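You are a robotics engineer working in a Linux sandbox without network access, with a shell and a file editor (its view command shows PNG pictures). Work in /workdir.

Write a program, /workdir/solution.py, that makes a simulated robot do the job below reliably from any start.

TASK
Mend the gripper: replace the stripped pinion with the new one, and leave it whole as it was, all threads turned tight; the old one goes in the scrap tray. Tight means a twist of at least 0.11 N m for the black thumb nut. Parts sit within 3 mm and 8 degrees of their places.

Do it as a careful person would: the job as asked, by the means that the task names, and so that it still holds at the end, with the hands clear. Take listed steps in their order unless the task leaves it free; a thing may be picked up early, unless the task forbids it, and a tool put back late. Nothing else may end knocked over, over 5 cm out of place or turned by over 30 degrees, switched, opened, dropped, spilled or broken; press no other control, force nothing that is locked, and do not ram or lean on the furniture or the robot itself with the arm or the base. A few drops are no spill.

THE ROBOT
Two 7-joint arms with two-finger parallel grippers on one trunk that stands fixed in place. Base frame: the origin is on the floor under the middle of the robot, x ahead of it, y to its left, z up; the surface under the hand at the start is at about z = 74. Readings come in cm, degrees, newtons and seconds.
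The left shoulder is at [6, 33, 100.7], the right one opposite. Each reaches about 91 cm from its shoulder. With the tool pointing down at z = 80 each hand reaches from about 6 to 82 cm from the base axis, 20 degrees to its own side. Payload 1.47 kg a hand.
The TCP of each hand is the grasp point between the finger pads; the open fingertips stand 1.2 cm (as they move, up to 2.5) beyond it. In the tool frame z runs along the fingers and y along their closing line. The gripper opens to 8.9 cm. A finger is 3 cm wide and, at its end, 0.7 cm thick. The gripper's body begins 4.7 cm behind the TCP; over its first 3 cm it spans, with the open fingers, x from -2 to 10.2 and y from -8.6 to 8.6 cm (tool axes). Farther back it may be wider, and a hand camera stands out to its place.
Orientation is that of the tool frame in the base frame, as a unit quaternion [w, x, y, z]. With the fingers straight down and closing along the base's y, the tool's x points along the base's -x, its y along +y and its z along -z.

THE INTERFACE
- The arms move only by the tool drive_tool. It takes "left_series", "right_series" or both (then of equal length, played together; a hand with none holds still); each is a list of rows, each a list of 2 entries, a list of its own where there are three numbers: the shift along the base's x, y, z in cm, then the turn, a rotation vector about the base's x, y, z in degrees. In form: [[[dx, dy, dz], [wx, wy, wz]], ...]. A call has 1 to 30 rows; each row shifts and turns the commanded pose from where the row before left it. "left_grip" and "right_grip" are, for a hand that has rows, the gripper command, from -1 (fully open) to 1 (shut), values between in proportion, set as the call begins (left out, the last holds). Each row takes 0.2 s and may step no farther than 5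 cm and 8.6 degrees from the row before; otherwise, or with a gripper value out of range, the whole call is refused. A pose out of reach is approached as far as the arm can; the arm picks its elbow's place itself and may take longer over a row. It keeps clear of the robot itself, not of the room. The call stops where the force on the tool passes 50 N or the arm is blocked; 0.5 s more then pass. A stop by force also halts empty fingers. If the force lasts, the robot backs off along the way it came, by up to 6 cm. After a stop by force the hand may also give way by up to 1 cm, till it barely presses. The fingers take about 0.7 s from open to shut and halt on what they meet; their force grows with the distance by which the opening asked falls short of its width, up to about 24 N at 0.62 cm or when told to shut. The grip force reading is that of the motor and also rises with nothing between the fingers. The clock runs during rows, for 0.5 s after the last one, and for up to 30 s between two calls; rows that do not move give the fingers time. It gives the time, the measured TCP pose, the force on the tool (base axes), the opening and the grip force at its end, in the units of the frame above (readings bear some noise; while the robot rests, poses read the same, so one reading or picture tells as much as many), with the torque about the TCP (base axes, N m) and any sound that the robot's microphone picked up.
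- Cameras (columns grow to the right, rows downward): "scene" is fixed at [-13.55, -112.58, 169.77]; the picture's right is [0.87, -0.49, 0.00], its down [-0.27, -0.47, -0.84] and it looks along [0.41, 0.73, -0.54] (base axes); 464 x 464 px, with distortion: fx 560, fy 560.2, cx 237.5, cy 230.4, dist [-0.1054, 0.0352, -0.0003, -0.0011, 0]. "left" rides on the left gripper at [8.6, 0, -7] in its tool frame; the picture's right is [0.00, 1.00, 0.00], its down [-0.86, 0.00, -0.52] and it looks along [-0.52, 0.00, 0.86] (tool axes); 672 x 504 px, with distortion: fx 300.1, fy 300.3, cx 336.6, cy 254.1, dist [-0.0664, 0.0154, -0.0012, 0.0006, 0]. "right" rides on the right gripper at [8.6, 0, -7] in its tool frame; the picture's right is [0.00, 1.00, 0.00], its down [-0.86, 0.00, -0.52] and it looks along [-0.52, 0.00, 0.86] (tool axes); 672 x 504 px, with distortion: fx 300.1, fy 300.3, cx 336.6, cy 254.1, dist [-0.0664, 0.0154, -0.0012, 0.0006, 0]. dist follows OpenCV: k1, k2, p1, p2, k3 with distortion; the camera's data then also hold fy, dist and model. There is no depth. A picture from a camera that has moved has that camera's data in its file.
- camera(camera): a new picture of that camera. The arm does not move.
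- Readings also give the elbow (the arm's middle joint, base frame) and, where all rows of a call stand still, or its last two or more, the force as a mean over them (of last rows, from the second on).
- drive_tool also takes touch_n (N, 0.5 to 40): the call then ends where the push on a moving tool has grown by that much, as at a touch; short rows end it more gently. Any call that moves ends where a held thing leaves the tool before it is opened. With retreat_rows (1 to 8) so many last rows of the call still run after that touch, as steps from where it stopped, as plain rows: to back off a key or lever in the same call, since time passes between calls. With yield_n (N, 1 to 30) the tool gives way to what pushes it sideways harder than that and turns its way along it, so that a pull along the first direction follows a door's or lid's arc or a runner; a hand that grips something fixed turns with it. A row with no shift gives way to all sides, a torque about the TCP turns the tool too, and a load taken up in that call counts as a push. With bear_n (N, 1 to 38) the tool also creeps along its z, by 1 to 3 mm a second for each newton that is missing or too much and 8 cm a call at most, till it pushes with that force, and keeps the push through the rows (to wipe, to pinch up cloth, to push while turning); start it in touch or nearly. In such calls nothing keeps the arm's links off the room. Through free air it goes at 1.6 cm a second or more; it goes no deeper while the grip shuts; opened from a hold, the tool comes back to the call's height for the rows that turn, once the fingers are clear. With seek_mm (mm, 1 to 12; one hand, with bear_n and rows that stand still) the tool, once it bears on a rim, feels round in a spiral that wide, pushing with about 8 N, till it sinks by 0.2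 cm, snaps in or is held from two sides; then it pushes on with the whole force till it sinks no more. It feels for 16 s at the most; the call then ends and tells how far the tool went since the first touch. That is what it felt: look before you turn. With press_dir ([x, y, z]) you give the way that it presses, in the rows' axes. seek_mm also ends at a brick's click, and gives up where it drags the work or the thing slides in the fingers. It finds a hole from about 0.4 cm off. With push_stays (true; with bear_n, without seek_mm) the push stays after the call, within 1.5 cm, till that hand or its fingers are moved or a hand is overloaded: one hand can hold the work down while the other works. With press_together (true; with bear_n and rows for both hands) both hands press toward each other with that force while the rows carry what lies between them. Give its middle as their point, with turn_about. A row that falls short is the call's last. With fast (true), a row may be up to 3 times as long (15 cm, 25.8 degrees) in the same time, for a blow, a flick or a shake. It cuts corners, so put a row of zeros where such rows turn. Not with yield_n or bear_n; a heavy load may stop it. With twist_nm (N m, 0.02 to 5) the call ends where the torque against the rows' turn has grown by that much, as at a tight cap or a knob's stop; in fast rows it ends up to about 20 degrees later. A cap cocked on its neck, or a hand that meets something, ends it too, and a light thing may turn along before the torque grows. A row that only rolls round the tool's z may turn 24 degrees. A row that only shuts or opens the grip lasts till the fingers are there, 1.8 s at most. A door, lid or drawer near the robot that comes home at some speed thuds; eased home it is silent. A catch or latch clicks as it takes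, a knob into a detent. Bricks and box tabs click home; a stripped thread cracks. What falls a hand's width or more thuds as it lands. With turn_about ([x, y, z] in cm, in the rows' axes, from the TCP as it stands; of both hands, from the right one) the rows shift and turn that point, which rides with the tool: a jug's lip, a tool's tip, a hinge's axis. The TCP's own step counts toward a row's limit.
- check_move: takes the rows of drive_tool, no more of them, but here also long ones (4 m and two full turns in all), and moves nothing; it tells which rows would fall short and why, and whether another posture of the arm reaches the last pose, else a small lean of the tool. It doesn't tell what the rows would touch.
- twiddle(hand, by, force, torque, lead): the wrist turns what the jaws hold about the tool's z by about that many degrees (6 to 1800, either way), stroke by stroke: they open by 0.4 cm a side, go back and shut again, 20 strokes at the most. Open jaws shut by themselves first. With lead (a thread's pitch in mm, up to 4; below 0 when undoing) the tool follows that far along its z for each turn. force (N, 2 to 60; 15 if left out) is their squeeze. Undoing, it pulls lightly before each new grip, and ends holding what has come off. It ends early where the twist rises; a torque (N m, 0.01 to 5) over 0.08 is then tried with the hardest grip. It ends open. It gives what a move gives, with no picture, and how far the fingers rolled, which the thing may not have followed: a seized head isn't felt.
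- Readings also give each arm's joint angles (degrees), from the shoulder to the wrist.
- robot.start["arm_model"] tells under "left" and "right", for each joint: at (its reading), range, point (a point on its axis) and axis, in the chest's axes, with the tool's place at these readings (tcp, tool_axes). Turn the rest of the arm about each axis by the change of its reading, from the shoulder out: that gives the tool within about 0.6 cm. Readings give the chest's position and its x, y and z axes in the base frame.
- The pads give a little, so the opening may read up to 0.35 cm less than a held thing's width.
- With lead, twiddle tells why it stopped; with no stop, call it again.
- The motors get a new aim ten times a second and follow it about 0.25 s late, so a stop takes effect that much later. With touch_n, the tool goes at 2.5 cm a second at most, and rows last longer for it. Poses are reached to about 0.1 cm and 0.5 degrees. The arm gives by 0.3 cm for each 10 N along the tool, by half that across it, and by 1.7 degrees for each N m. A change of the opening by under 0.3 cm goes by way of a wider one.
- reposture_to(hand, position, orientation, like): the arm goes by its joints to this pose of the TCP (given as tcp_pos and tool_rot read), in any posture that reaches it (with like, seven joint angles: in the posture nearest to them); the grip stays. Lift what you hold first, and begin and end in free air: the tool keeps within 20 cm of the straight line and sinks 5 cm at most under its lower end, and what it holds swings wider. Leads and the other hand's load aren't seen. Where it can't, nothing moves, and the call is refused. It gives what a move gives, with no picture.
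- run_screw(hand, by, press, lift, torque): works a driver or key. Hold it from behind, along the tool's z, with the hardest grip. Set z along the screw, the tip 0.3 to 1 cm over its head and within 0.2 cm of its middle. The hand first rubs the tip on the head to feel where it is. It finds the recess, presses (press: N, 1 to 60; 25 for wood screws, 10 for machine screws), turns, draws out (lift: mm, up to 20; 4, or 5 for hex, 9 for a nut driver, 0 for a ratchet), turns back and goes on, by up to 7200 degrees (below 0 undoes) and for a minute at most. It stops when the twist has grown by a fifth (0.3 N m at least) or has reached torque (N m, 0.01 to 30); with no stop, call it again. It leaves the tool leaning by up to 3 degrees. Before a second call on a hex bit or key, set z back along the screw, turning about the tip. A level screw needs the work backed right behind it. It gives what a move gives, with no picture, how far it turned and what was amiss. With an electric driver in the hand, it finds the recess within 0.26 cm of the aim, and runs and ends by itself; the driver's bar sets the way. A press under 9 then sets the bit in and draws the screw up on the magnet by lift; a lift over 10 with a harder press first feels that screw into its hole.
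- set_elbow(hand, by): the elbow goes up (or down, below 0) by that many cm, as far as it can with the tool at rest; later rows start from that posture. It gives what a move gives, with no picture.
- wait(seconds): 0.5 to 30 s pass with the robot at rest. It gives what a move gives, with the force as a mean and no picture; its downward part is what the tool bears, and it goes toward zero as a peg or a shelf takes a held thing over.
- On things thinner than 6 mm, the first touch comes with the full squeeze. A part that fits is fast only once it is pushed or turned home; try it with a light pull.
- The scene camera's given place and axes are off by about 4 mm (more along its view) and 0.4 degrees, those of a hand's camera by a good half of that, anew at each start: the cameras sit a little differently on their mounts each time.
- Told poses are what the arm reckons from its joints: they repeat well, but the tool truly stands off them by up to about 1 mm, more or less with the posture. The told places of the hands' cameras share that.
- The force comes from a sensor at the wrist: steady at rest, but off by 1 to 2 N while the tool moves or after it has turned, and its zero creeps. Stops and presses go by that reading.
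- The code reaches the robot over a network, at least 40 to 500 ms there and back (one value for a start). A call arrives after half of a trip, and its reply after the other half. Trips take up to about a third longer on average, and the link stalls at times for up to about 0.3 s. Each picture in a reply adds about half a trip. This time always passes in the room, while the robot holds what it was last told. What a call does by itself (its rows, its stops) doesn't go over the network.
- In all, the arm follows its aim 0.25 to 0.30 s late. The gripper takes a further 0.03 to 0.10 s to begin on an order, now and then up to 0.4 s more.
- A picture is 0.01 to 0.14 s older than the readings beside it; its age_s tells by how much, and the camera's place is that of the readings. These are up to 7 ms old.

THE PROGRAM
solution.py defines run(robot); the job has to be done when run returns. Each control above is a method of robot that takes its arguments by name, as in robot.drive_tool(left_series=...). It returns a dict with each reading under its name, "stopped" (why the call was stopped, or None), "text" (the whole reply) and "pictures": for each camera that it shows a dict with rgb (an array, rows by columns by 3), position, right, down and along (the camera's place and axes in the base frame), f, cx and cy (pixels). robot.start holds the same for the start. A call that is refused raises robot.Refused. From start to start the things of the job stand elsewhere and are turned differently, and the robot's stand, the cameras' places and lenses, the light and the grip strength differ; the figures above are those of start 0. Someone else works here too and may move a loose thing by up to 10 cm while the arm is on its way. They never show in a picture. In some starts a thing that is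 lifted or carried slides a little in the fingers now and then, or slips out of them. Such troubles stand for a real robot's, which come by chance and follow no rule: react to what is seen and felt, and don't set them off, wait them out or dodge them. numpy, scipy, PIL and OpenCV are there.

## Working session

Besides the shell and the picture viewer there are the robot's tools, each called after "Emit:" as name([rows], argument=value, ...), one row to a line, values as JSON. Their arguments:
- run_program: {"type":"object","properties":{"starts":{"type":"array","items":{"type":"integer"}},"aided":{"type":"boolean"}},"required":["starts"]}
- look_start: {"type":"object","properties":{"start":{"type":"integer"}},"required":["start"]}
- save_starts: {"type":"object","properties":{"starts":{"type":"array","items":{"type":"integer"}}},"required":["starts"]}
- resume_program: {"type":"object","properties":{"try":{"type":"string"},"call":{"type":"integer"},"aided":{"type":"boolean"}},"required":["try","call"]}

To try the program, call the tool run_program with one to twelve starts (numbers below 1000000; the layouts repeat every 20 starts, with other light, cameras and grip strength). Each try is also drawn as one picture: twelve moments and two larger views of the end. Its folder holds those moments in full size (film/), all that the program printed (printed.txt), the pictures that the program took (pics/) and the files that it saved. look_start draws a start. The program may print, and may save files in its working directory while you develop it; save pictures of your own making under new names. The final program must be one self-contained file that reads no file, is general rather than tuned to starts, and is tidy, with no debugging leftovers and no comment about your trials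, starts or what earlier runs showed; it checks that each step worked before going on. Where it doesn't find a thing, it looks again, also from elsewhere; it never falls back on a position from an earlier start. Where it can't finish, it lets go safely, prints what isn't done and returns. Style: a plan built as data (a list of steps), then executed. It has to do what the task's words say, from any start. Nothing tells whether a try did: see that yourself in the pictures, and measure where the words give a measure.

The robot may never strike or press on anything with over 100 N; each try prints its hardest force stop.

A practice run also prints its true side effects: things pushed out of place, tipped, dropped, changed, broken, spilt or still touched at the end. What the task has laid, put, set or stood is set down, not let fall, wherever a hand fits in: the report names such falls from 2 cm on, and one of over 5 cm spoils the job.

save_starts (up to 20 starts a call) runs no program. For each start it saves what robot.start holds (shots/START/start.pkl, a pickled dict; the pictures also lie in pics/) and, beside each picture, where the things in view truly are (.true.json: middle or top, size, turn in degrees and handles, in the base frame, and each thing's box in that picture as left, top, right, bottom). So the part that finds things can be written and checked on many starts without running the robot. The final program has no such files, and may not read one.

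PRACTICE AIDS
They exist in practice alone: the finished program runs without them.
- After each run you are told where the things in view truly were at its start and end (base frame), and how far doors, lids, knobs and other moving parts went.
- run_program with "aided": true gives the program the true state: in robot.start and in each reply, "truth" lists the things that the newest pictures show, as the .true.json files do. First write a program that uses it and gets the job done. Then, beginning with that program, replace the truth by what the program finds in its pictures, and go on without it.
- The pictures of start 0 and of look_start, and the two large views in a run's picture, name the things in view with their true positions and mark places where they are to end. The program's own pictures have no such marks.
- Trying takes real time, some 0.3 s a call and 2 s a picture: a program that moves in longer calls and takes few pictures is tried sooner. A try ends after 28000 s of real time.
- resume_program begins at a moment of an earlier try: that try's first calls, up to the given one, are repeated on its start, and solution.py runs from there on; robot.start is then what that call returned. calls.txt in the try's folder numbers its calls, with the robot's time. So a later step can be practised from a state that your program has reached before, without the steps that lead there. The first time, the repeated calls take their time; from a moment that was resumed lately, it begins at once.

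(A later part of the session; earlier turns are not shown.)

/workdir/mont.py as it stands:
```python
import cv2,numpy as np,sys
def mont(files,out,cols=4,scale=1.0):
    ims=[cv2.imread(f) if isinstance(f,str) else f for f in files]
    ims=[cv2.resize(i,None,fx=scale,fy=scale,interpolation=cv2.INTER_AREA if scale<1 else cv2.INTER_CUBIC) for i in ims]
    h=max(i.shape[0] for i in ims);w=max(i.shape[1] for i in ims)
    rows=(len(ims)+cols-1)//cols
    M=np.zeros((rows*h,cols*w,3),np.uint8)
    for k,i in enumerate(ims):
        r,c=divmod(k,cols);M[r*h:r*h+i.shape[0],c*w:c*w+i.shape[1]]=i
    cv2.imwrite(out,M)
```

View /workdir/v/sc.png

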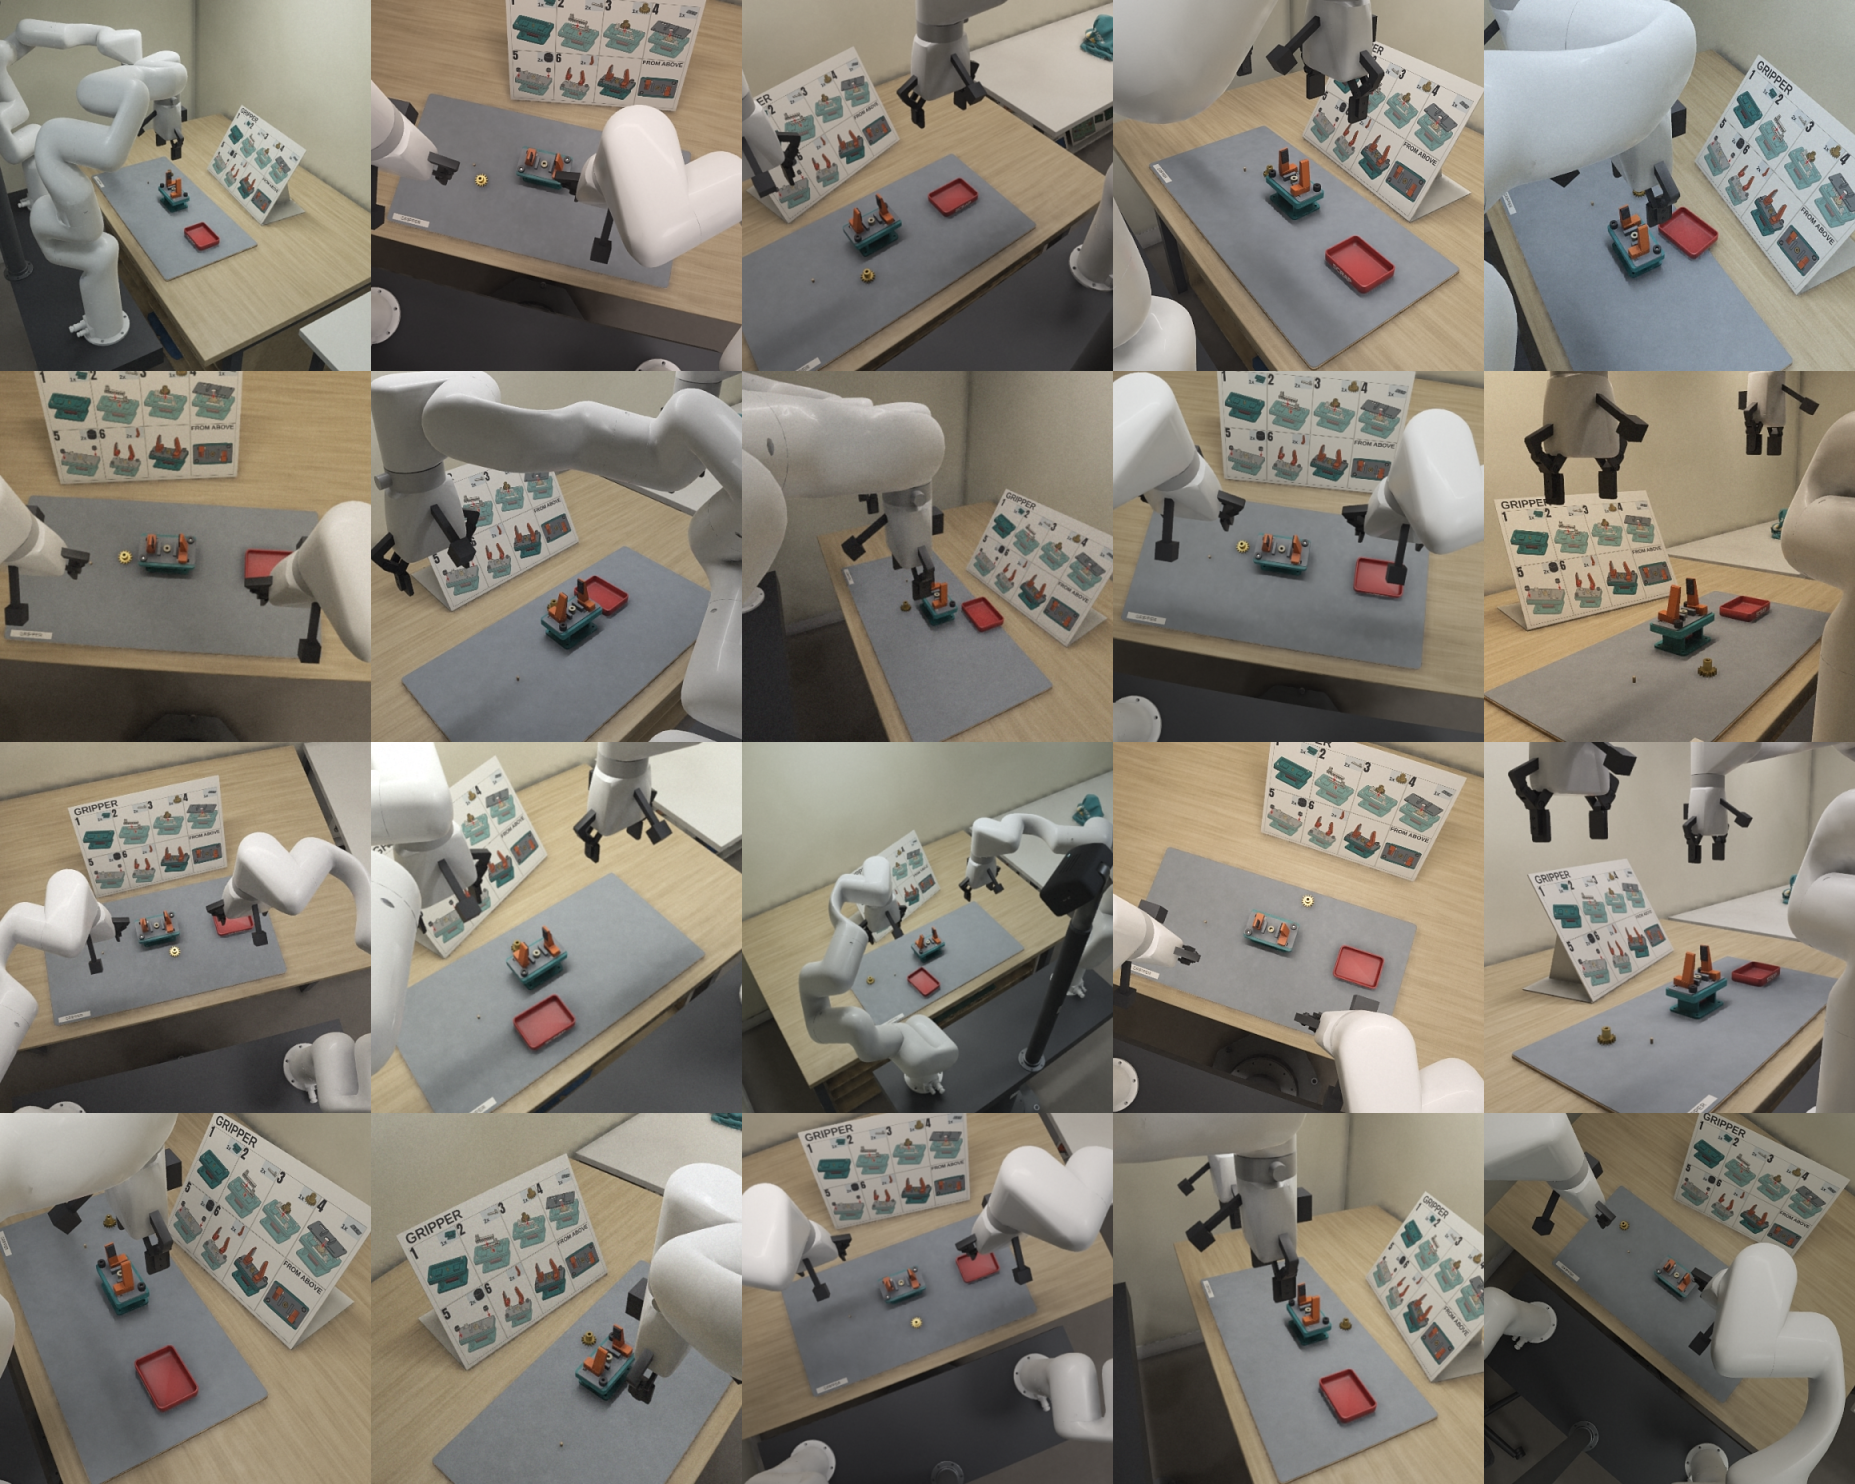

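View /workdir/v/r.png

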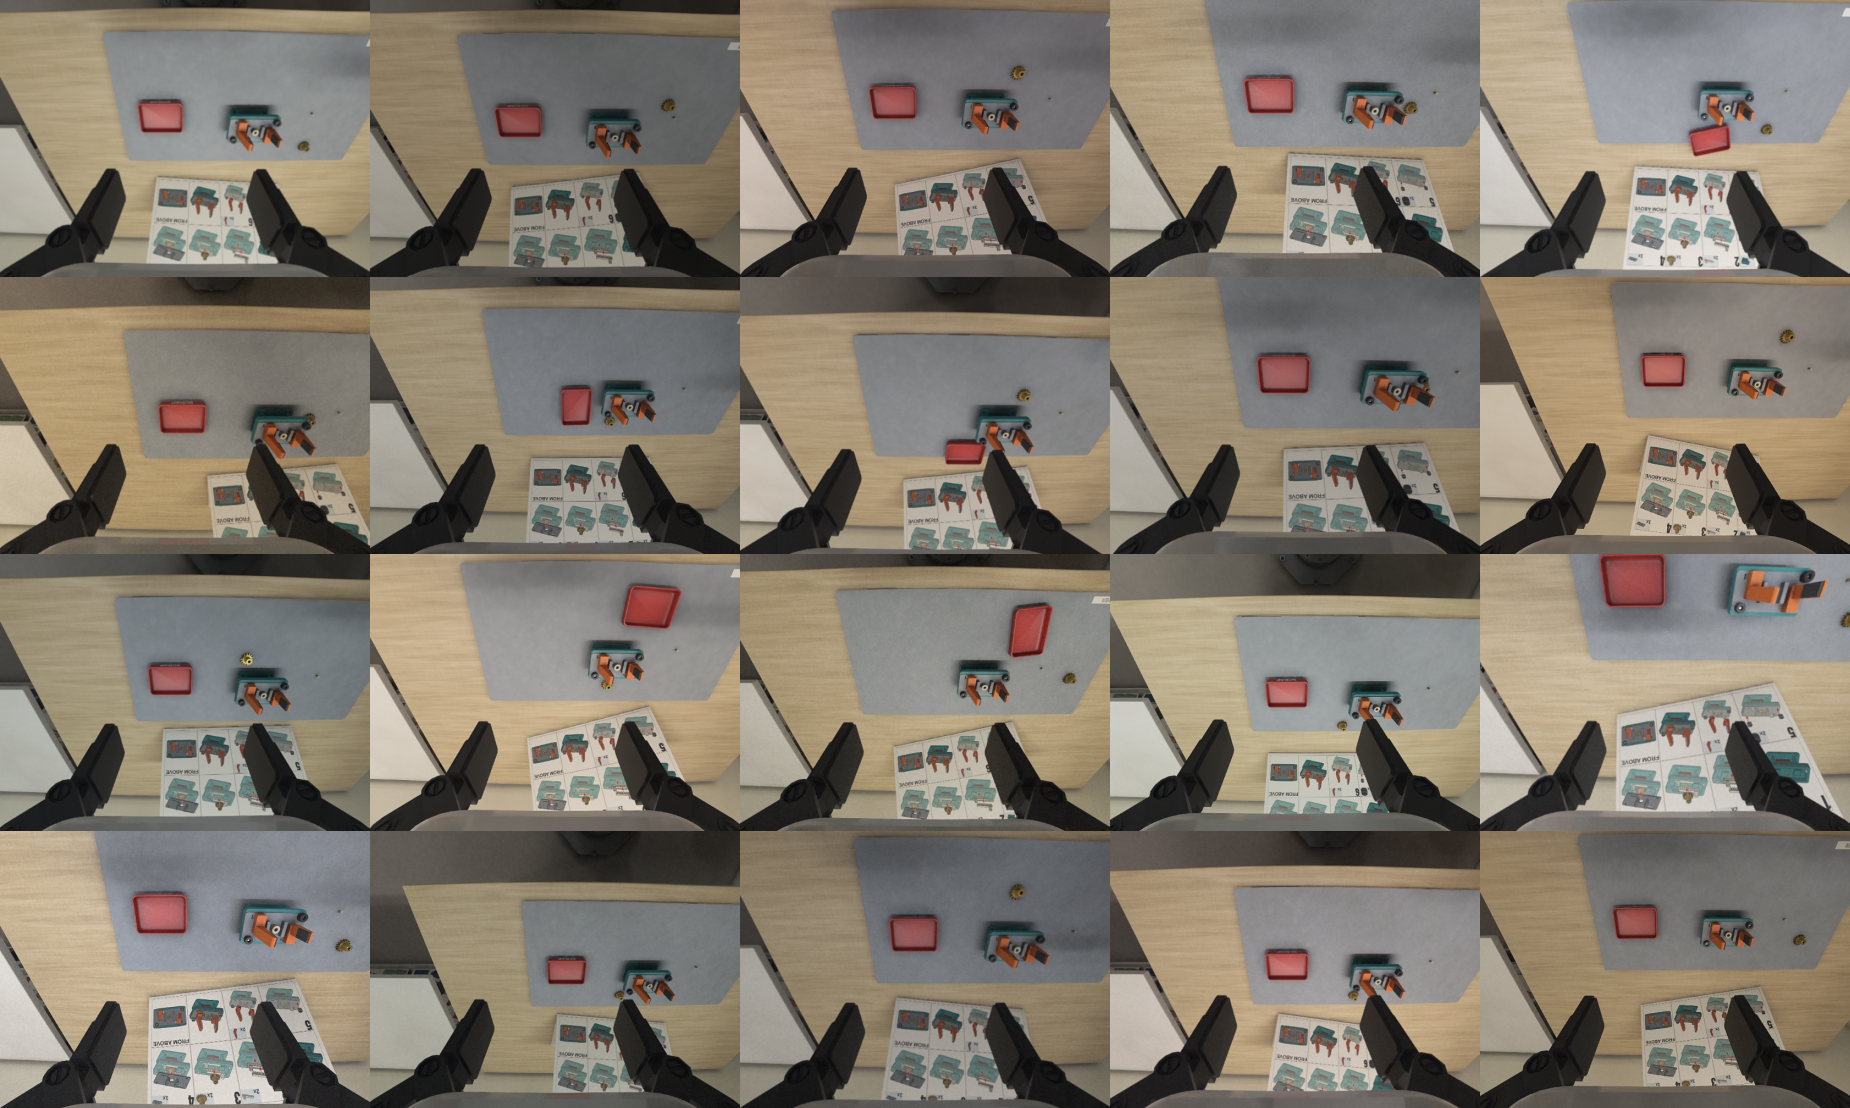

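View /workdir/v/l.png

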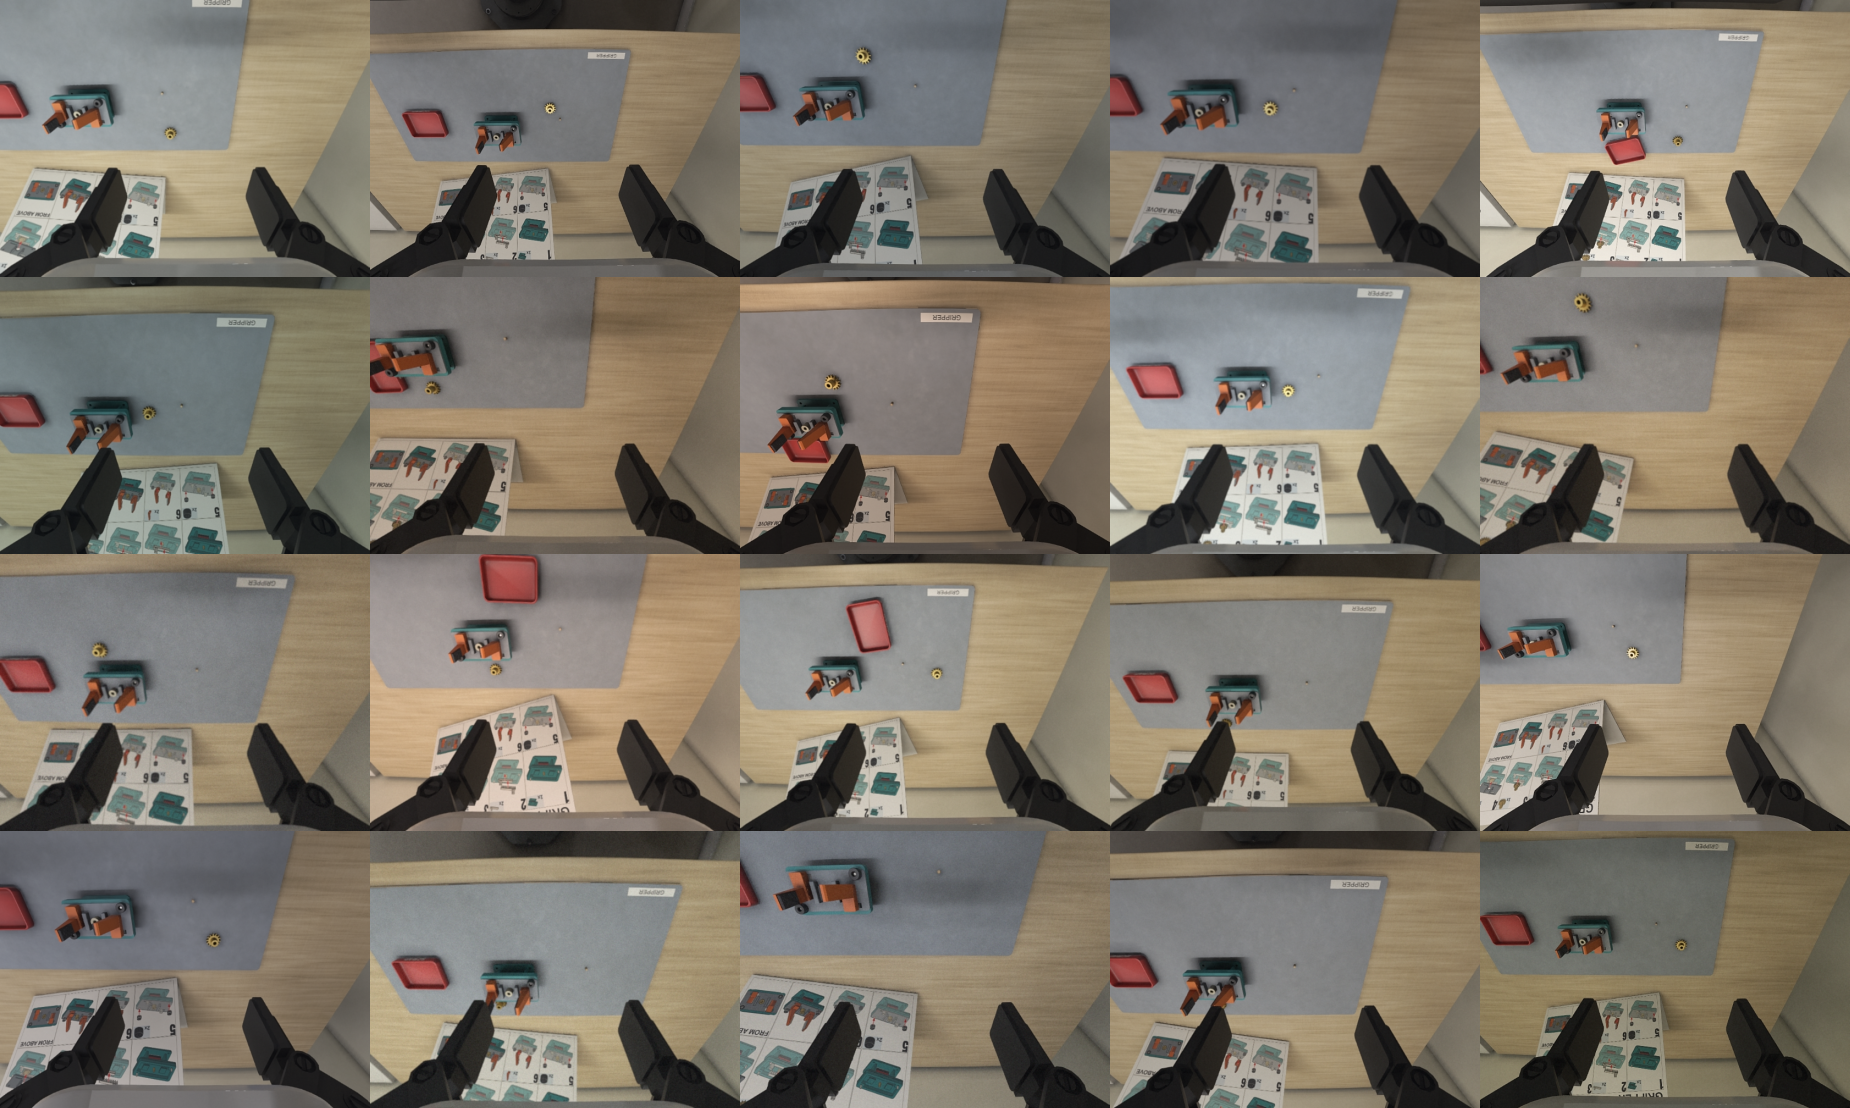

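```bash
cd /workdir; python3 -c "
import json,pickle
for i in range(20):
    T={}
    for c in ['scene','left','right']:
        for t in json.load(open(f'shots/{i}/pics/000_{c}.true.json'))['things']:
            T[(t['name'],tuple(t.get('centre',t.get('top'))))]=t
    s=pickle.load(open(f'shots/{i}/start.pkl','rb'))
    print(i,s['left_tcp_pos'],s['right_tcp_pos'],s['chest position'],s['pictures']['left']['f'])
    for k,t in sorted(T.items()):
        if k[0] in ('new pinion','teal gripper body','grey work mat','scrap tray') and 'centre' in t or i<3: print('   ',k,t['size'],t['yaw'],t.get('tilt'),t.get('foot_top_z'))
"
```

```text
0 [44.07, 30.27, 104.98] [38.27, -8.24, 107.82] [0.01, 0.0, 100.69] 300.1
    ('black thumb nut', (45.7, 12.8, 80.8)) [1.6, 1.6, 1.2] -90.0 0 [80.2, 81.4]
    ('black thumb nut', (50.3, 3.2, 80.8)) [1.6, 1.6, 1.2] -90.0 0 [80.2, 81.4]
    ('grey gear cover', (48.0, 8.0, 80.6)) [12.0, 5.8, 1.5] -90.0 0 [79.9, 81.4]
    ('grey work mat', (44.5, 8.0, 74.9)) [68.0, 34.0, 1.8] -90.0 0 [74.0, 75.8]
    ('new pinion', (55.7, 26.4, 76.0)) [3.1, 3.2, 2.4] 147.0 0 [74.8, 77.2]
    ('orange gripper finger', (47.3, 4.6, 83.7)) [1.8, 3.8, 6.8] -90.0 3 [80.2, 87.2]
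    ('orange gripper finger', (48.7, 11.4, 83.7)) [1.8, 3.8, 6.8] 90.0 3 [80.2, 87.2]
    ('scrap tray', (46.5, -14.5, 75.2)) [10.4, 7.4] -90.0 None None
    ('scrap tray', (46.5, -14.5, 75.9)) [11.0, 8.0, 2.2] -90.0 0 [74.8, 77.0]
    ('stripped pinion', (48.0, 7.9, 80.2)) [2.8, 3.2, 2.4] -90.0 0 [79.0, 81.4]
    ('teal gripper body', (48.0, 8.0, 77.8)) [12.0, 7.2, 6.1] -90.0 0 [74.8, 80.9]
    ('white toothed rack', (46.2, 6.7, 80.2)) [6.2, 1.4, 2.4] -90.0 3 [79.0, 81.5]
    ('white toothed rack', (49.8, 9.3, 80.2)) [6.2, 1.4, 2.4] 90.0 3 [79.0, 81.5]
1 [34.38, 18.76, 111.64] [37.63, -10.85, 106.47] [-0.0, -0.01, 100.7] 300.1
    ('black thumb nut', (45.7, 7.8, 80.8)) [1.6, 1.6, 1.2] -90.0 0 [80.2, 81.4]
    ('black thumb nut', (50.3, -1.8, 80.8)) [1.6, 1.6, 1.2] -90.0 0 [80.2, 81.4]
    ('grey gear cover', (48.0, 3.0, 80.6)) [12.0, 5.8, 1.5] -90.0 0 [79.9, 81.4]
    ('grey work mat', (44.5, 3.0, 74.9)) [68.0, 34.0, 1.8] -90.0 0 [74.0, 75.8]
    ('new pinion', (42.2, 17.2, 76.0)) [3.1, 3.2, 2.4] 171.0 0 [74.8, 77.2]
    ('orange gripper finger', (47.3, -0.4, 83.7)) [1.8, 3.8, 6.8] -90.0 3 [80.2, 87.2]
    ('orange gripper finger', (48.7, 6.4, 83.7)) [1.8, 3.8, 6.8] 90.0 3 [80.2, 87.2]
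    ('scrap tray', (46.5, -19.5, 75.2)) [10.4, 7.4] -90.0 None None
    ('scrap tray', (46.5, -19.5, 75.9)) [11.0, 8.0, 2.2] -90.0 0 [74.8, 77.0]
    ('stripped pinion', (48.0, 2.9, 80.2)) [2.8, 3.2, 2.4] -90.0 0 [79.0, 81.4]
    ('teal gripper body', (48.0, 3.0, 77.8)) [12.0, 7.2, 6.1] -90.0 0 [74.8, 80.9]
2 [40.71, 22.0, 104.93] [37.25, -11.98, 107.77] [-0.01, -0.0, 100.72] 300.1
    ('black thumb nut', (40.7, 7.8, 80.8)) [1.6, 1.6, 1.2] -90.0 0 [80.2, 81.4]
    ('black thumb nut', (45.3, -1.8, 80.8)) [1.6, 1.6, 1.2] -90.0 0 [80.2, 81.4]
    ('grey gear cover', (43.0, 3.0, 80.6)) [12.0, 5.8, 1.5] -90.0 0 [79.9, 81.4]
    ('grey work mat', (39.5, 3.0, 74.9)) [68.0, 34.0, 1.8] -90.0 0 [74.0, 75.8]
    ('new pinion', (34.4, 9.7, 76.0)) [3.1, 3.2, 2.4] -76.0 0 [74.8, 77.2]
    ('orange gripper finger', (42.3, -0.4, 83.7)) [1.8, 3.8, 6.8] -90.0 3 [80.2, 87.2]
    ('orange gripper finger', (43.7, 6.4, 83.7)) [1.8, 3.8, 6.8] 90.0 3 [80.2, 87.2]
    ('scrap tray', (41.5, -19.5, 75.2)) [10.4, 7.4] -90.0 None None
    ('scrap tray', (41.5, -19.5, 75.9)) [11.0, 8.0, 2.2] -90.0 0 [74.8, 77.0]
    ('stripped pinion', (43.0, 2.9, 80.2)) [2.8, 3.2, 2.4] -90.0 0 [79.0, 81.4]
    ('teal gripper body', (43.0, 3.0, 77.8)) [12.0, 7.2, 6.1] -90.0 0 [74.8, 80.9]
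    ('white toothed rack', (41.2, 1.7, 80.2)) [6.2, 1.4, 2.4] -90.0 3 [79.0, 81.5]
    ('white toothed rack', (44.8, 4.3, 80.2)) [6.2, 1.4, 2.4] 90.0 3 [79.0, 81.5]
3 [45.06, 20.49, 101.68] [44.16, -13.75, 106.12] [0.01, -0.0, 100.71] 300.1
    ('grey work mat', (44.5, 3.0, 74.9)) [68.0, 34.0, 1.8] -90.0 0 [74.0, 75.8]
    ('new pinion', (49.4, 15.0, 76.0)) [3.1, 3.2, 2.4] 60.0 0 [74.8, 77.2]
    ('scrap tray', (46.5, -19.5, 75.9)) [11.0, 8.0, 2.2] -90.0 0 [74.8, 77.0]
    ('teal gripper body', (48.0, 3.0, 77.8)) [12.0, 7.2, 6.1] -90.0 0 [74.8, 80.9]
4 [34.04, 19.33, 111.04] [38.74, -5.85, 109.27] [0.01, 0.01, 100.69] 300.1
    ('grey work mat', (39.5, 8.0, 74.9)) [68.0, 34.0, 1.8] -90.0 0 [74.0, 75.8]
    ('new pinion', (51.4, 23.0, 76.0)) [3.1, 3.2, 2.4] 118.0 0 [74.8, 77.2]
    ('scrap tray', (54.6, 6.9, 75.9)) [11.0, 8.0, 2.2] 105.0 0 [74.8, 77.0]
    ('teal gripper body', (43.0, 8.0, 77.8)) [12.0, 7.2, 6.1] -90.0 0 [74.8, 80.9]
5 [46.79, 25.85, 101.79] [44.22, -13.73, 102.68] [0.01, 0.01, 100.71] 300.1
    ('grey work mat', (54.5, 8.0, 74.9)) [68.0, 34.0, 1.8] -90.0 0 [74.0, 75.8]
    ('new pinion', (57.3, 17.5, 76.0)) [3.1, 3.2, 2.4] 34.0 0 [74.8, 77.2]
    ('scrap tray', (56.5, -14.5, 75.9)) [11.0, 8.0, 2.2] -90.0 0 [74.8, 77.0]
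    ('teal gripper body', (58.0, 8.0, 77.8)) [12.0, 7.2, 6.1] -90.0 0 [74.8, 80.9]
6 [50.62, 34.92, 103.67] [37.94, -9.9, 109.2] [-0.01, 0.0, 100.69] 300.1
    ('grey work mat', (44.5, 8.0, 74.9)) [68.0, 34.0, 1.8] -90.0 0 [74.0, 75.8]
    ('new pinion', (55.7, 6.1, 76.0)) [3.1, 3.2, 2.4] 82.0 0 [74.8, 77.2]
    ('scrap tray', (50.7, -4.3, 75.9)) [11.0, 8.0, 2.2] -178.0 0 [74.8, 77.0]
    ('teal gripper body', (48.0, 8.0, 77.8)) [12.0, 7.2, 6.1] -90.0 0 [74.8, 80.9]
7 [47.51, 27.38, 100.87] [43.44, -15.99, 104.73] [0.01, -0.01, 100.67] 300.1
    ('grey work mat', (54.5, 3.0, 74.9)) [68.0, 34.0, 1.8] -90.0 0 [74.0, 75.8]
    ('new pinion', (50.5, 8.1, 76.0)) [3.1, 3.2, 2.4] -146.0 0 [74.8, 77.2]
    ('scrap tray', (68.6, -4.2, 75.9)) [11.0, 8.0, 2.2] 89.0 0 [74.8, 77.0]
    ('teal gripper body', (58.0, 3.0, 77.8)) [12.0, 7.2, 6.1] -90.0 0 [74.8, 80.9]
8 [42.04, 19.39, 106.73] [44.69, -11.76, 103.74] [0.01, 0.01, 100.71] 300.1
    ('grey work mat', (44.5, 8.0, 74.9)) [68.0, 34.0, 1.8] -90.0 0 [74.0, 75.8]
    ('new pinion', (49.2, 17.8, 76.0)) [3.1, 3.2, 2.4] 174.0 0 [74.8, 77.2]
    ('scrap tray', (46.5, -14.5, 75.9)) [11.0, 8.0, 2.2] -90.0 0 [74.8, 77.0]
    ('teal gripper body', (48.0, 8.0, 77.8)) [12.0, 7.2, 6.1] -90.0 0 [74.8, 80.9]
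9 [43.9, 35.98, 104.68] [38.1, -9.0, 111.31] [0.0, 0.0, 100.7] 300.1
    ('grey work mat', (39.5, 13.0, 74.9)) [68.0, 34.0, 1.8] -90.0 0 [74.0, 75.8]
    ('new pinion', (32.8, 20.6, 76.0)) [3.1, 3.2, 2.4] 5.0 0 [74.8, 77.2]
    ('scrap tray', (41.5, -9.5, 75.9)) [11.0, 8.0, 2.2] -90.0 0 [74.8, 77.0]
    ('teal gripper body', (43.0, 13.0, 77.8)) [12.0, 7.2, 6.1] -90.0 0 [74.8, 80.9]
10 [44.58, 12.48, 102.32] [41.19, -21.06, 107.23] [-0.02, -0.01, 100.7] 300.1
    ('grey work mat', (49.5, -2.0, 74.9)) [68.0, 34.0, 1.8] -90.0 0 [74.0, 75.8]
    ('new pinion', (46.0, -5.5, 76.0)) [3.1, 3.2, 2.4] 75.0 0 [74.8, 77.2]
    ('scrap tray', (51.5, -24.5, 75.9)) [11.0, 8.0, 2.2] -90.0 0 [74.8, 77.0]
    ('teal gripper body', (53.0, -2.0, 77.8)) [12.0, 7.2, 6.1] -90.0 0 [74.8, 80.9]
11 [42.28, 18.99, 108.02] [37.61, -11.03, 108.85] [0.01, -0.0, 100.69] 300.1
    ('grey work mat', (39.5, 3.0, 74.9)) [68.0, 34.0, 1.8] -90.0 0 [74.0, 75.8]
    ('new pinion', (50.5, 3.4, 76.0)) [3.1, 3.2, 2.4] 32.0 0 [74.8, 77.2]
    ('scrap tray', (31.0, 9.8, 75.9)) [11.0, 8.0, 2.2] -92.0 0 [74.8, 77.0]
    ('teal gripper body', (43.0, 3.0, 77.8)) [12.0, 7.2, 6.1] -90.0 0 [74.8, 80.9]
12 [38.27, 25.99, 109.73] [37.58, -11.22, 108.64] [0.01, 0.0, 100.69] 300.1
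    ('grey work mat', (44.5, 3.0, 74.9)) [68.0, 34.0, 1.8] -90.0 0 [74.0, 75.8]
    ('new pinion', (48.3, 29.1, 76.0)) [3.1, 3.2, 2.4] -52.0 0 [74.8, 77.2]
    ('scrap tray', (36.2, 13.0, 75.9)) [11.0, 8.0, 2.2] -173.0 0 [74.8, 77.0]
    ('teal gripper body', (48.0, 3.0, 77.8)) [12.0, 7.2, 6.1] -90.0 0 [74.8, 80.9]
13 [40.76, 22.01, 103.75] [37.18, -12.31, 106.97] [0.02, -0.0, 100.69] 300.1
    ('grey work mat', (49.5, 8.0, 74.9)) [68.0, 34.0, 1.8] -90.0 0 [74.0, 75.8]
    ('new pinion', (63.5, 2.3, 76.0)) [3.1, 3.2, 2.4] 154.0 0 [74.8, 77.2]
    ('scrap tray', (51.5, -14.5, 75.9)) [11.0, 8.0, 2.2] -90.0 0 [74.8, 77.0]
    ('teal gripper body', (53.0, 8.0, 77.8)) [12.0, 7.2, 6.1] -90.0 0 [74.8, 80.9]
14 [43.1, 42.62, 109.96] [52.36, -3.91, 103.36] [-0.01, 0.01, 100.7] 300.1
    ('grey work mat', (39.5, 13.0, 74.9)) [68.0, 34.0, 1.8] -90.0 0 [74.0, 75.8]
    ('new pinion', (47.1, 34.1, 76.0)) [3.1, 3.2, 2.4] 76.0 0 [74.8, 77.2]
    ('scrap tray', (41.5, -9.5, 75.9)) [11.0, 8.0, 2.2] -90.0 0 [74.8, 77.0]
    ('teal gripper body', (43.0, 13.0, 77.8)) [12.0, 7.2, 6.1] -90.0 0 [74.8, 80.9]
15 [44.31, 13.33, 102.05] [42.21, -19.05, 105.14] [-0.01, 0.0, 100.69] 300.1
    ('grey work mat', (39.5, -2.0, 74.9)) [68.0, 34.0, 1.8] -90.0 0 [74.0, 75.8]
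    ('new pinion', (48.5, 19.7, 76.0)) [3.1, 3.2, 2.4] -106.0 0 [74.8, 77.2]
    ('scrap tray', (41.5, -24.5, 75.9)) [11.0, 8.0, 2.2] -90.0 0 [74.8, 77.0]
    ('teal gripper body', (43.0, -2.0, 77.8)) [12.0, 7.2, 6.1] -90.0 0 [74.8, 80.9]
16 [44.44, 12.91, 101.57] [40.24, -22.89, 109.64] [0.01, 0.0, 100.7] 300.1
    ('grey work mat', (54.5, 3.0, 74.9)) [68.0, 34.0, 1.8] -90.0 0 [74.0, 75.8]
    ('new pinion', (65.9, -1.8, 76.0)) [3.1, 3.2, 2.4] 82.0 0 [74.8, 77.2]
    ('scrap tray', (56.5, -19.5, 75.9)) [11.0, 8.0, 2.2] -90.0 0 [74.8, 77.0]
    ('teal gripper body', (58.0, 3.0, 77.8)) [12.0, 7.2, 6.1] -90.0 0 [74.8, 80.9]
17 [48.8, 7.78, 100.95] [37.54, -27.0, 106.66] [0.0, 0.01, 100.71] 300.1
    ('grey work mat', (39.5, -7.0, 74.9)) [68.0, 34.0, 1.8] -90.0 0 [74.0, 75.8]
    ('new pinion', (32.0, -7.1, 76.0)) [3.1, 3.2, 2.4] 117.0 0 [74.8, 77.2]
    ('scrap tray', (41.5, -29.5, 75.9)) [11.0, 8.0, 2.2] -90.0 0 [74.8, 77.0]
    ('teal gripper body', (43.0, -7.0, 77.8)) [12.0, 7.2, 6.1] -90.0 0 [74.8, 80.9]
18 [46.05, 19.92, 100.95] [43.05, -17.07, 107.15] [0.02, 0.0, 100.7] 300.1
    ('grey work mat', (54.5, 3.0, 74.9)) [68.0, 34.0, 1.8] -90.0 0 [74.0, 75.8]
    ('new pinion', (67.1, 0.3, 76.0)) [3.1, 3.2, 2.4] -56.0 0 [74.8, 77.2]
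    ('scrap tray', (56.5, -19.5, 75.9)) [11.0, 8.0, 2.2] -90.0 0 [74.8, 77.0]
    ('teal gripper body', (58.0, 3.0, 77.8)) [12.0, 7.2, 6.1] -90.0 0 [74.8, 80.9]
19 [37.35, 27.25, 110.24] [38.51, -7.23, 111.5] [0.01, 0.01, 100.7] 300.1
    ('grey work mat', (39.5, 8.0, 74.9)) [68.0, 34.0, 1.8] -90.0 0 [74.0, 75.8]
    ('new pinion', (46.2, 31.6, 76.0)) [3.1, 3.2, 2.4] -123.0 0 [74.8, 77.2]
    ('scrap tray', (41.5, -14.5, 75.9)) [11.0, 8.0, 2.2] -90.0 0 [74.8, 77.0]
    ('teal gripper body', (43.0, 8.0, 77.8)) [12.0, 7.2, 6.1] -90.0 0 [74.8, 80.9]
```

```bash
cd /workdir; cat > lib0.py <<'E'
import numpy as np, cv2, pickle, json
from scipy.spatial.transform import Rotation as Rot
DOWN=Rot.from_quat([0,1,0,0])
def q2r(q): return Rot.from_quat([q[1],q[2],q[3],q[0]])
def ori(yaw=0,pitch=0):
    return Rot.from_euler('z',yaw,degrees=True)*Rot.from_euler('y',pitch,degrees=True)*DOWN
class Arm:
    def __init__(s,robot,hand):
        s.r=robot;s.h=hand;s.upd(robot.start);s.n=0
    def upd(s,o):
        s.o=o;s.p=np.array(o[s.h+'_tcp_pos'],float);s.R=q2r(o[s.h+'_tool_rot']);return o
    def drive(s,rows,grip=None,**k):
        a={s.h+'_series':[[list(map(float,d)),list(map(float,w))] for d,w in rows]}
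        if grip is not None:a[s.h+'_grip']=float(grip)
        return s.upd(s.r.drive_tool(**a,**k))
    def go(s,p,R=None,step=4,grip=None,**k):
        R=s.R if R is None else R
        d=np.array(p,float)-s.p;w=(R*s.R.inv()).as_rotvec(degrees=True)
        n=int(max(1,np.ceil(np.linalg.norm(d)/step),np.ceil(np.linalg.norm(w)/8)))
        n=min(n,30)
        o=s.drive([(d/n,w/n)]*n,grip,**k)
        if o['stopped']:print('STOP',o['stopped'])
        return o
    def pic(s,name):
        o=s.r.camera(camera=s.h)
        pickle.dump(o,open(name+'.pkl','wb'))
        return o
    def show(s,t=''):
        o=s.o;h=s.h
        print(t,'t',o['clock'],'p',o[h+'_tcp_pos'],'rot',np.round((s.R*DOWN.inv()).as_euler('zyx',degrees=True),1),'F',o[h+'_force'],'T',o[h+'_torque'],'gap',o[h+'_finger_gap'],o[h+'_grip_force'],o['stopped'])
    def view(s,target,dist,yaw,pitch):
        R=ori(yaw,pitch)
        cam=np.array(target,float)-dist*R.apply([-0.517,0,0.856])
        return s.go(cam-R.apply([8.6,0,-7]),R)
E
cat lib0.py > solution.py; cat >> solution.py <<'E'
def run(robot):
    L=Arm(robot,'left');A=Arm(robot,'right')
    L.go([35,45,110]);print(L.o['text']);print(L.o.keys(), L.o['pictures'].keys())
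    c=np.array([48,8,81.])
    for k,y in enumerate([-2,8,18]):
        A.view([79,y,86],22,0,-25);A.show();A.pic(f'sheet{k}')
    A.go([45,8,105],ori())
    A.go([48,8,90],ori());A.show();o=A.pic('a0');print(o['text'],o['truth'])
    A.go([54,8,90],ori());A.show();A.pic('a1')
    A.view(c,18,0,31);A.show();A.pic('a2')
    A.go([48,8,95],ori())
    for k,yaw in enumerate([45,90,135,180]):
        A.go([48,8,90],ori(yaw));A.show();print(A.o['right_joint angles']);A.pic(f'b{k}')
    A.go([48,8,90],ori(60))
    for k,yaw in enumerate([-45,-90,-135]):
        A.go([48,8,90],ori(yaw));A.show();print(A.o['right_joint angles']);A.pic(f'c{k}')
    A.go([40,8,95],ori(0))
    A.view(c,17,0,-35);A.show();A.pic('d0')
E
```

```text
(no output)
```

Emit:
run_program(starts=[0], aided=true)

```text
start 0: the program ran to its end; ended at 46 s after 33 calls; force stops 0; side effects: none; picture: runs/002_start0/film.png
truly, at the start (base frame, cm): new pinion middle [55.7, 26.4, 76.0], turned 147.0 degrees; grey gear cover middle [48.0, 8.0, 80.6], turned -90.0 degrees; white toothed rack middle [46.2, 6.7, 80.2], turned -90.0 degrees; white toothed rack middle [49.8, 9.3, 80.2], turned 90.0 degrees; orange gripper finger middle [47.3, 4.6, 83.7], turned -90.0 degrees; black thumb nut middle [50.3, 3.2, 80.8], turned -90.0 degrees; orange gripper finger middle [48.7, 11.4, 83.7], turned 90.0 degrees; black thumb nut middle [45.7, 12.8, 80.8], turned -90.0 degrees; stripped pinion middle [48.0, 7.9, 80.2], turned -90.0 degrees; scrap tray top [46.5, -14.5, 75.2], turned -90.0 degrees; scrap tray middle [46.5, -14.5, 75.9], turned -90.0 degrees; teal gripper body middle [48.0, 8.0, 77.8], turned -90.0 degrees; grey work mat middle [44.5, 8.0, 74.9], turned -90.0 degrees
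truly, at the end (base frame, cm): new pinion middle [55.7, 26.4, 76.0], turned 147.0 degrees; grey gear cover middle [48.0, 8.0, 80.6], turned -90.0 degrees; white toothed rack middle [46.2, 6.7, 80.2], turned -90.0 degrees; white toothed rack middle [49.8, 9.3, 80.2], turned 90.0 degrees; orange gripper finger middle [47.3, 4.6, 83.7], turned -90.0 degrees; black thumb nut middle [50.3, 3.2, 80.8], turned -90.0 degrees; orange gripper finger middle [48.7, 11.4, 83.7], turned 90.0 degrees; black thumb nut middle [45.7, 12.8, 80.8], turned -90.0 degrees; stripped pinion middle [48.0, 7.9, 80.2], turned -90.0 degrees; scrap tray top [46.5, -14.5, 75.2], turned -90.0 degrees; teal gripper body middle [48.0, 8.0, 77.8], turned -90.0 degrees; grey work mat middle [44.5, 8.0, 74.9], turned -90.0 degrees; scrap tray middle [46.5, -14.5, 75.9], turned -90.0 degrees; gripper leaflet middle [79.7, 2.3, 87.3], turned -95.0 degrees
orange gripper finger', 'centre': [48.7, 11.4, 83.7], 'size': [1.8, 3.8, 6.8], 'yaw': 90.0, 'tilt': 3, 'foot_top_z': [80.2, 87.2]}, {'name': 'black thumb nut', 'centre': [45.7, 12.8, 80.8], 'size': [1.6, 1.6, 1.2], 'yaw': -90.0, 'tilt': 0, 'foot_top_z': [80.2, 81.4]}, {'name': 'stripped pinion', 'centre': [48.0, 7.9, 80.2], 'size': [2.8, 3.2, 2.4], 'yaw': -90.0, 'tilt': 0, 'foot_top_z': [79.0, 81.4]}, {'name': 'scrap tray', 'top': [46.5, -14.5, 75.2], 'size': [10.4, 7.4], 'yaw': -90.0}, {'name': 'teal gripper body', 'centre': [48.0, 8.0, 77.8], 'size': [12.0, 7.2, 6.1], 'yaw': -90.0, 'tilt': 0, 'foot_top_z': [74.8, 80.9]}, {'name': 'grey work mat', 'centre': [44.5, 8.0, 74.9], 'size': [68.0, 34.0, 1.8], 'yaw': -90.0, 'tilt': 0, 'foot_top_z': [74.0, 75.8]}, {'name': 'scrap tray', 'centre': [46.5, -14.5, 75.9], 'size': [11.0, 8.0, 2.2], 'yaw': -90.0, 'tilt':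 0, 'foot_top_z': [74.8, 77.0]}, {'name': 'gripper leaflet', 'centre': [79.7, 2.3, 87.3], 'size': [42.0, 19.3, 26.5], 'yaw': -95.0, 'tilt': 0, 'foot_top_z': [74.0, 100.5]}]
 t 16.8 p [53.99, 8.08, 90.04] rot [-0.3 -0.1 -0. ] F [0.5, 0.0, -0.2] T [0.0, 0.06, -0.01] gap 8.87 0.1 None
 t 18.8 p [51.86, 7.95, 88.62] rot [-0.  28.5  0.1] F [0.4, 0.5, -0.2] T [-0.09, 0.07, 0.02] gap 8.87 0.1 None
 t 23.0 p [48.0, 8.07, 89.98] rot [44.8  0.  -0. ] F [1.0, -0.3, -0.2] T [0.07, 0.15, -0.02] gap 8.87 0.0 None
[31.8, 26.7, 15.3, 93.5, -7.8, 60.9, -175.5]
 t 26.0 p [47.91, 8.06, 89.9] rot [78.6 -0.   0.2] F [1.0, -0.9, -0.1] T [0.17, 0.14, -0.03] gap 8.87 0.1 None
[-4.8, 90.2, 110.8, 88.3, -90.9, 110.6, -175.2]
 t 28.1 p [47.99, 8.0, 89.9] rot [78.6 -0.   0.2] F [1.2, -0.9, -0.3] T [0.16, 0.17, -0.03] gap 8.87 0.0 None
[-4.8, 90.2, 110.8, 88.3, -90.9, 110.6, -175.3]
 t 29.4 p [47.99, 8.01, 89.9] rot [78.6 -0.   0.2] F [1.1, -0.8, -0.3] T [0.15, 0.16, -0.03] gap 8.87 0.1 None
[-4.8, 90.2, 110.8, 88.3, -90.9, 110.6, -175.3]
 t 34.7 p [47.88, 7.95, 90.05] rot [-45.    0.   -0.1] F [-0.9, 0.5, 0.3] T [-0.11, -0.13, 0.0] gap 8.87 0.1 None
[-4.6, 89.8, 110.8, 88.0, -90.5, 110.8, -51.7]
 t 37.0 p [47.97, 8.07, 89.98] rot [-90.    0.1   0.1] F [-1.2, 0.8, 0.3] T [-0.15, -0.17, 0.03] gap 8.87 0.1 None
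[-4.3, 90.5, 111.4, 87.8, -91.3, 111.3, -6.9]
 t 39.3 p [48.05, 8.01, 89.94] rot [-1.35e+02  0.00e+00  1.00e-01] F [-1.4, 0.9, 0.3] T [-0.18, -0.2, 0.04] gap 8.87 0.0 None
[-4.4, 90.4, 111.3, 87.8, -91.3, 111.2, 38.1]
 t 45.7 p [43.47, 8.0, 87.08] rot [ -0.6 -35.1  -0.4] F [0.0, 0.3, 0.1] T [-0.02, 0.0, -0.02] gap 8.87 0.0 None
```

```bash
cd /workdir; ls runs/002_start0 runs/002_start0/*/; head -c 3000 runs/002_start0/printed.txt; head -5 runs/002_start0/calls.txt | cut -c1-300
```

```text
runs/002_start0:
a0.pkl
a1.pkl
a2.pkl
b0.pkl
b1.pkl
b2.pkl
b3.pkl
c0.pkl
c1.pkl
c2.pkl
calls.txt
d0.pkl
film
film.png
pics
printed.txt
sheet0.pkl
sheet1.pkl
sheet2.pkl
solution.py

runs/002_start0/film/:
00_0s.png
01_5s.png
02_5s.png
03_13s.png
04_19s.png
05_26s.png
06_26s.png
07_31s.png
08_37s.png
09_44s.png
10_44s.png
11_46s.png

runs/002_start0/pics/:
000_left.json
000_left.png
000_right.json
000_right.png
000_scene.json
000_scene.png
004_right.json
004_right.png
006_right.json
006_right.png
008_right.json
008_right.png
012_right.json
012_right.png
014_right.json
014_right.png
017_right.json
017_right.png
020_right.json
020_right.png
023_right.json
023_right.png
025_right.json
025_right.png
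027_right.json
027_right.png
031_right.json
031_right.png
034_right.json
034_right.png
036_right.json
036_right.png
040_right.json
040_right.png
clock: 1.7
left_tcp_pos: [35.0, 45.02, 109.97]
left_tool_rot: [0.002, -0.001, 1.0, -0.001]
left_force: [-0.2, -0.1, -0.5]
left_torque: [0.0, -0.02, 0.01]
left_finger_gap: 8.87
left_grip_force: 0.1
left_joint angles: [49.8, -52.6, -41.5, 121.4, -32.3, 100.8, -165.2]
left_elbow: [-4.81, 51.2, 121.58]
right_tcp_pos: [38.28, -8.25, 107.81]
right_tool_rot: [0.0, 0.0, 1.0, 0.0]
right_force: [0.2, -0.1, -0.1]
right_torque: [0.02, 0.03, 0.0]
right_finger_gap: 8.87
right_grip_force: 0.0
right_joint angles: [46.2, -14.1, -7.6, 113.3, -1.9, 80.6, -140.8]
right_elbow: [4.99, -35.0, 130.4]
left joints allow a turn about the tool's z of: [60.0, -360.0]
chest position: [0.01, -0.01, 100.69]
chest axes: [[1.0, 0.0001, 0.0], [-0.0001, 1.0, 0.0001], [0.0, -0.0001, 1.0]]
dict_keys(['stopped', 'text', 'clock', 'left_tcp_pos', 'left_tool_rot', 'left_force', 'left_torque', 'left_finger_gap', 'left_grip_force', 'left_joint angles', 'left_elbow', 'right_tcp_pos', 'right_tool_rot', 'right_force', 'right_torque', 'right_finger_gap', 'right_grip_force', 'right_joint angles', 'right_elbow', "left joints allow a turn about the tool's z of", 'chest position', 'chest axes', 'truth', 'pictures']) dict_keys([])
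 t 5.1 p [71.47, -2.03, 95.66] rot [ -0.1 -25.    0.1] F [-0.1, 0.0, 0.0] T [0.0, -0.04, 0.0] gap 8.87 0.0 None
 t 7.6 p [71.59, 7.92, 95.5] rot [ -0.1 -25.1  -0.2] F [-0.1, -0.1, -0.3] T [0.01, -0.05, 0.01] gap 8.87 0.0 None
 t 9.2 p [71.42, 10.96, 95.39] rot [  0.1 -25.1  -0.1] F [0.0, -0.2, 0.0] T [0.03, -0.01, 0.01] gap 8.87 0.0 None
 t 15.2 p [47.95, 7.94, 90.05] rot [ 0.2 -0.1 -0.2] F [0.2, 0.2, -0.1] T [-0.03, 0.03, -0.01] gap 8.87 0.0 None
taken [{'name': 'new pinion', 'centre': [55.7, 26.4, 76.0], 'size': [3.1, 3.2, 2.4], 'yaw': 147.0, 'tilt': 0, 'foot_top_z': [74.8, 77.2]}, {'name': 'grey gear cover', 'centre': [48.0, 8.0, 80.6], 'size': [12.0, 5.8, 1.5], 'yaw': -90.0, 'tilt': 0, 'foot_top_z': [79.9, 81.4]}, {'name': 'white toothed rack', 'centre': [46.2, 6.7, 80.2], 'size': [6.2, 1.4, 2.4], 'yaw': -90.0, 'tilt': 3, 'foot_top_z': [79.0, 81.5]}, {'name': 'white toothed rack', 'centre': [49.8, 9.3, 80.2], 'size': [6.2, 1.4, 2.4], 'yaw': 90.0, 'tilt': 3, 'foot_top_z': [79.0, 81.5]}, {'name': 'orange gripper finger', 'centre': [47.3, 4.6, 83.7], 'size': [1.8, 3.8, 6.8], 'yaw': -90.0, 'tilt': 3, 'foot_top_z': [80.2, 87.2]}, {'name': 'black thumb nut', 'centre': [50.3, 3.2, 80.8], 'size': [1.6, 1.6, 1.2], 'yaw': -90.0, 'tilt': 0, 'foot_top_z': [80.2, 81.4]}, {'name': 'orange gripper finger', 'centre': [48.7, 11.4, 83.7], 'size': [1.8, 3.8, 6.8], 'yaw': 90.0, 'tilt': 3, 'foot_top_z': [80.2, 87.2]}, {'name': 'black thumb nut', 'centre': [45.7, 12.8, 80.8], 'size': [1.6, 1.6, 1.2], 'yaw': -90.0, 'tilt': 0, 'foot_top_z': [80.2, 81.4]}, {'name': 'stripped pinion', 'centre': [48.0, 7.9, 80.2], 'size': [2.8, 3.2, 2.4], 'yaw': -90.0, 'tilt': 0, 'foot_top_z': [79.0, 81.4]}, {'name': 'scrap tray', 'top': [46.5, -14.5, 75.2], 'size': [10.4, 7.4], 'yaw': -90.0}, {'name': 'teal gr1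 1.7 s drive_tool
2 5.1 s drive_tool
3 5.3 s camera
4 7.6 s drive_tool
5 7.8 s camera
```

```bash
cd /workdir; python3 -c "
from mont import *
d='runs/002_start0/pics/'
r=lambda n:cv2.imread(d+f'{n:03d}_right.png')[::-1,::-1]
mont([r(4),r(8)],'v/a.png',1,2)
mont([r(12),r(14),r(17),r(20),r(23),r(31),r(34),r(36),r(40)],'v/b.png',3,1)
"
```

```text
(no output)
```

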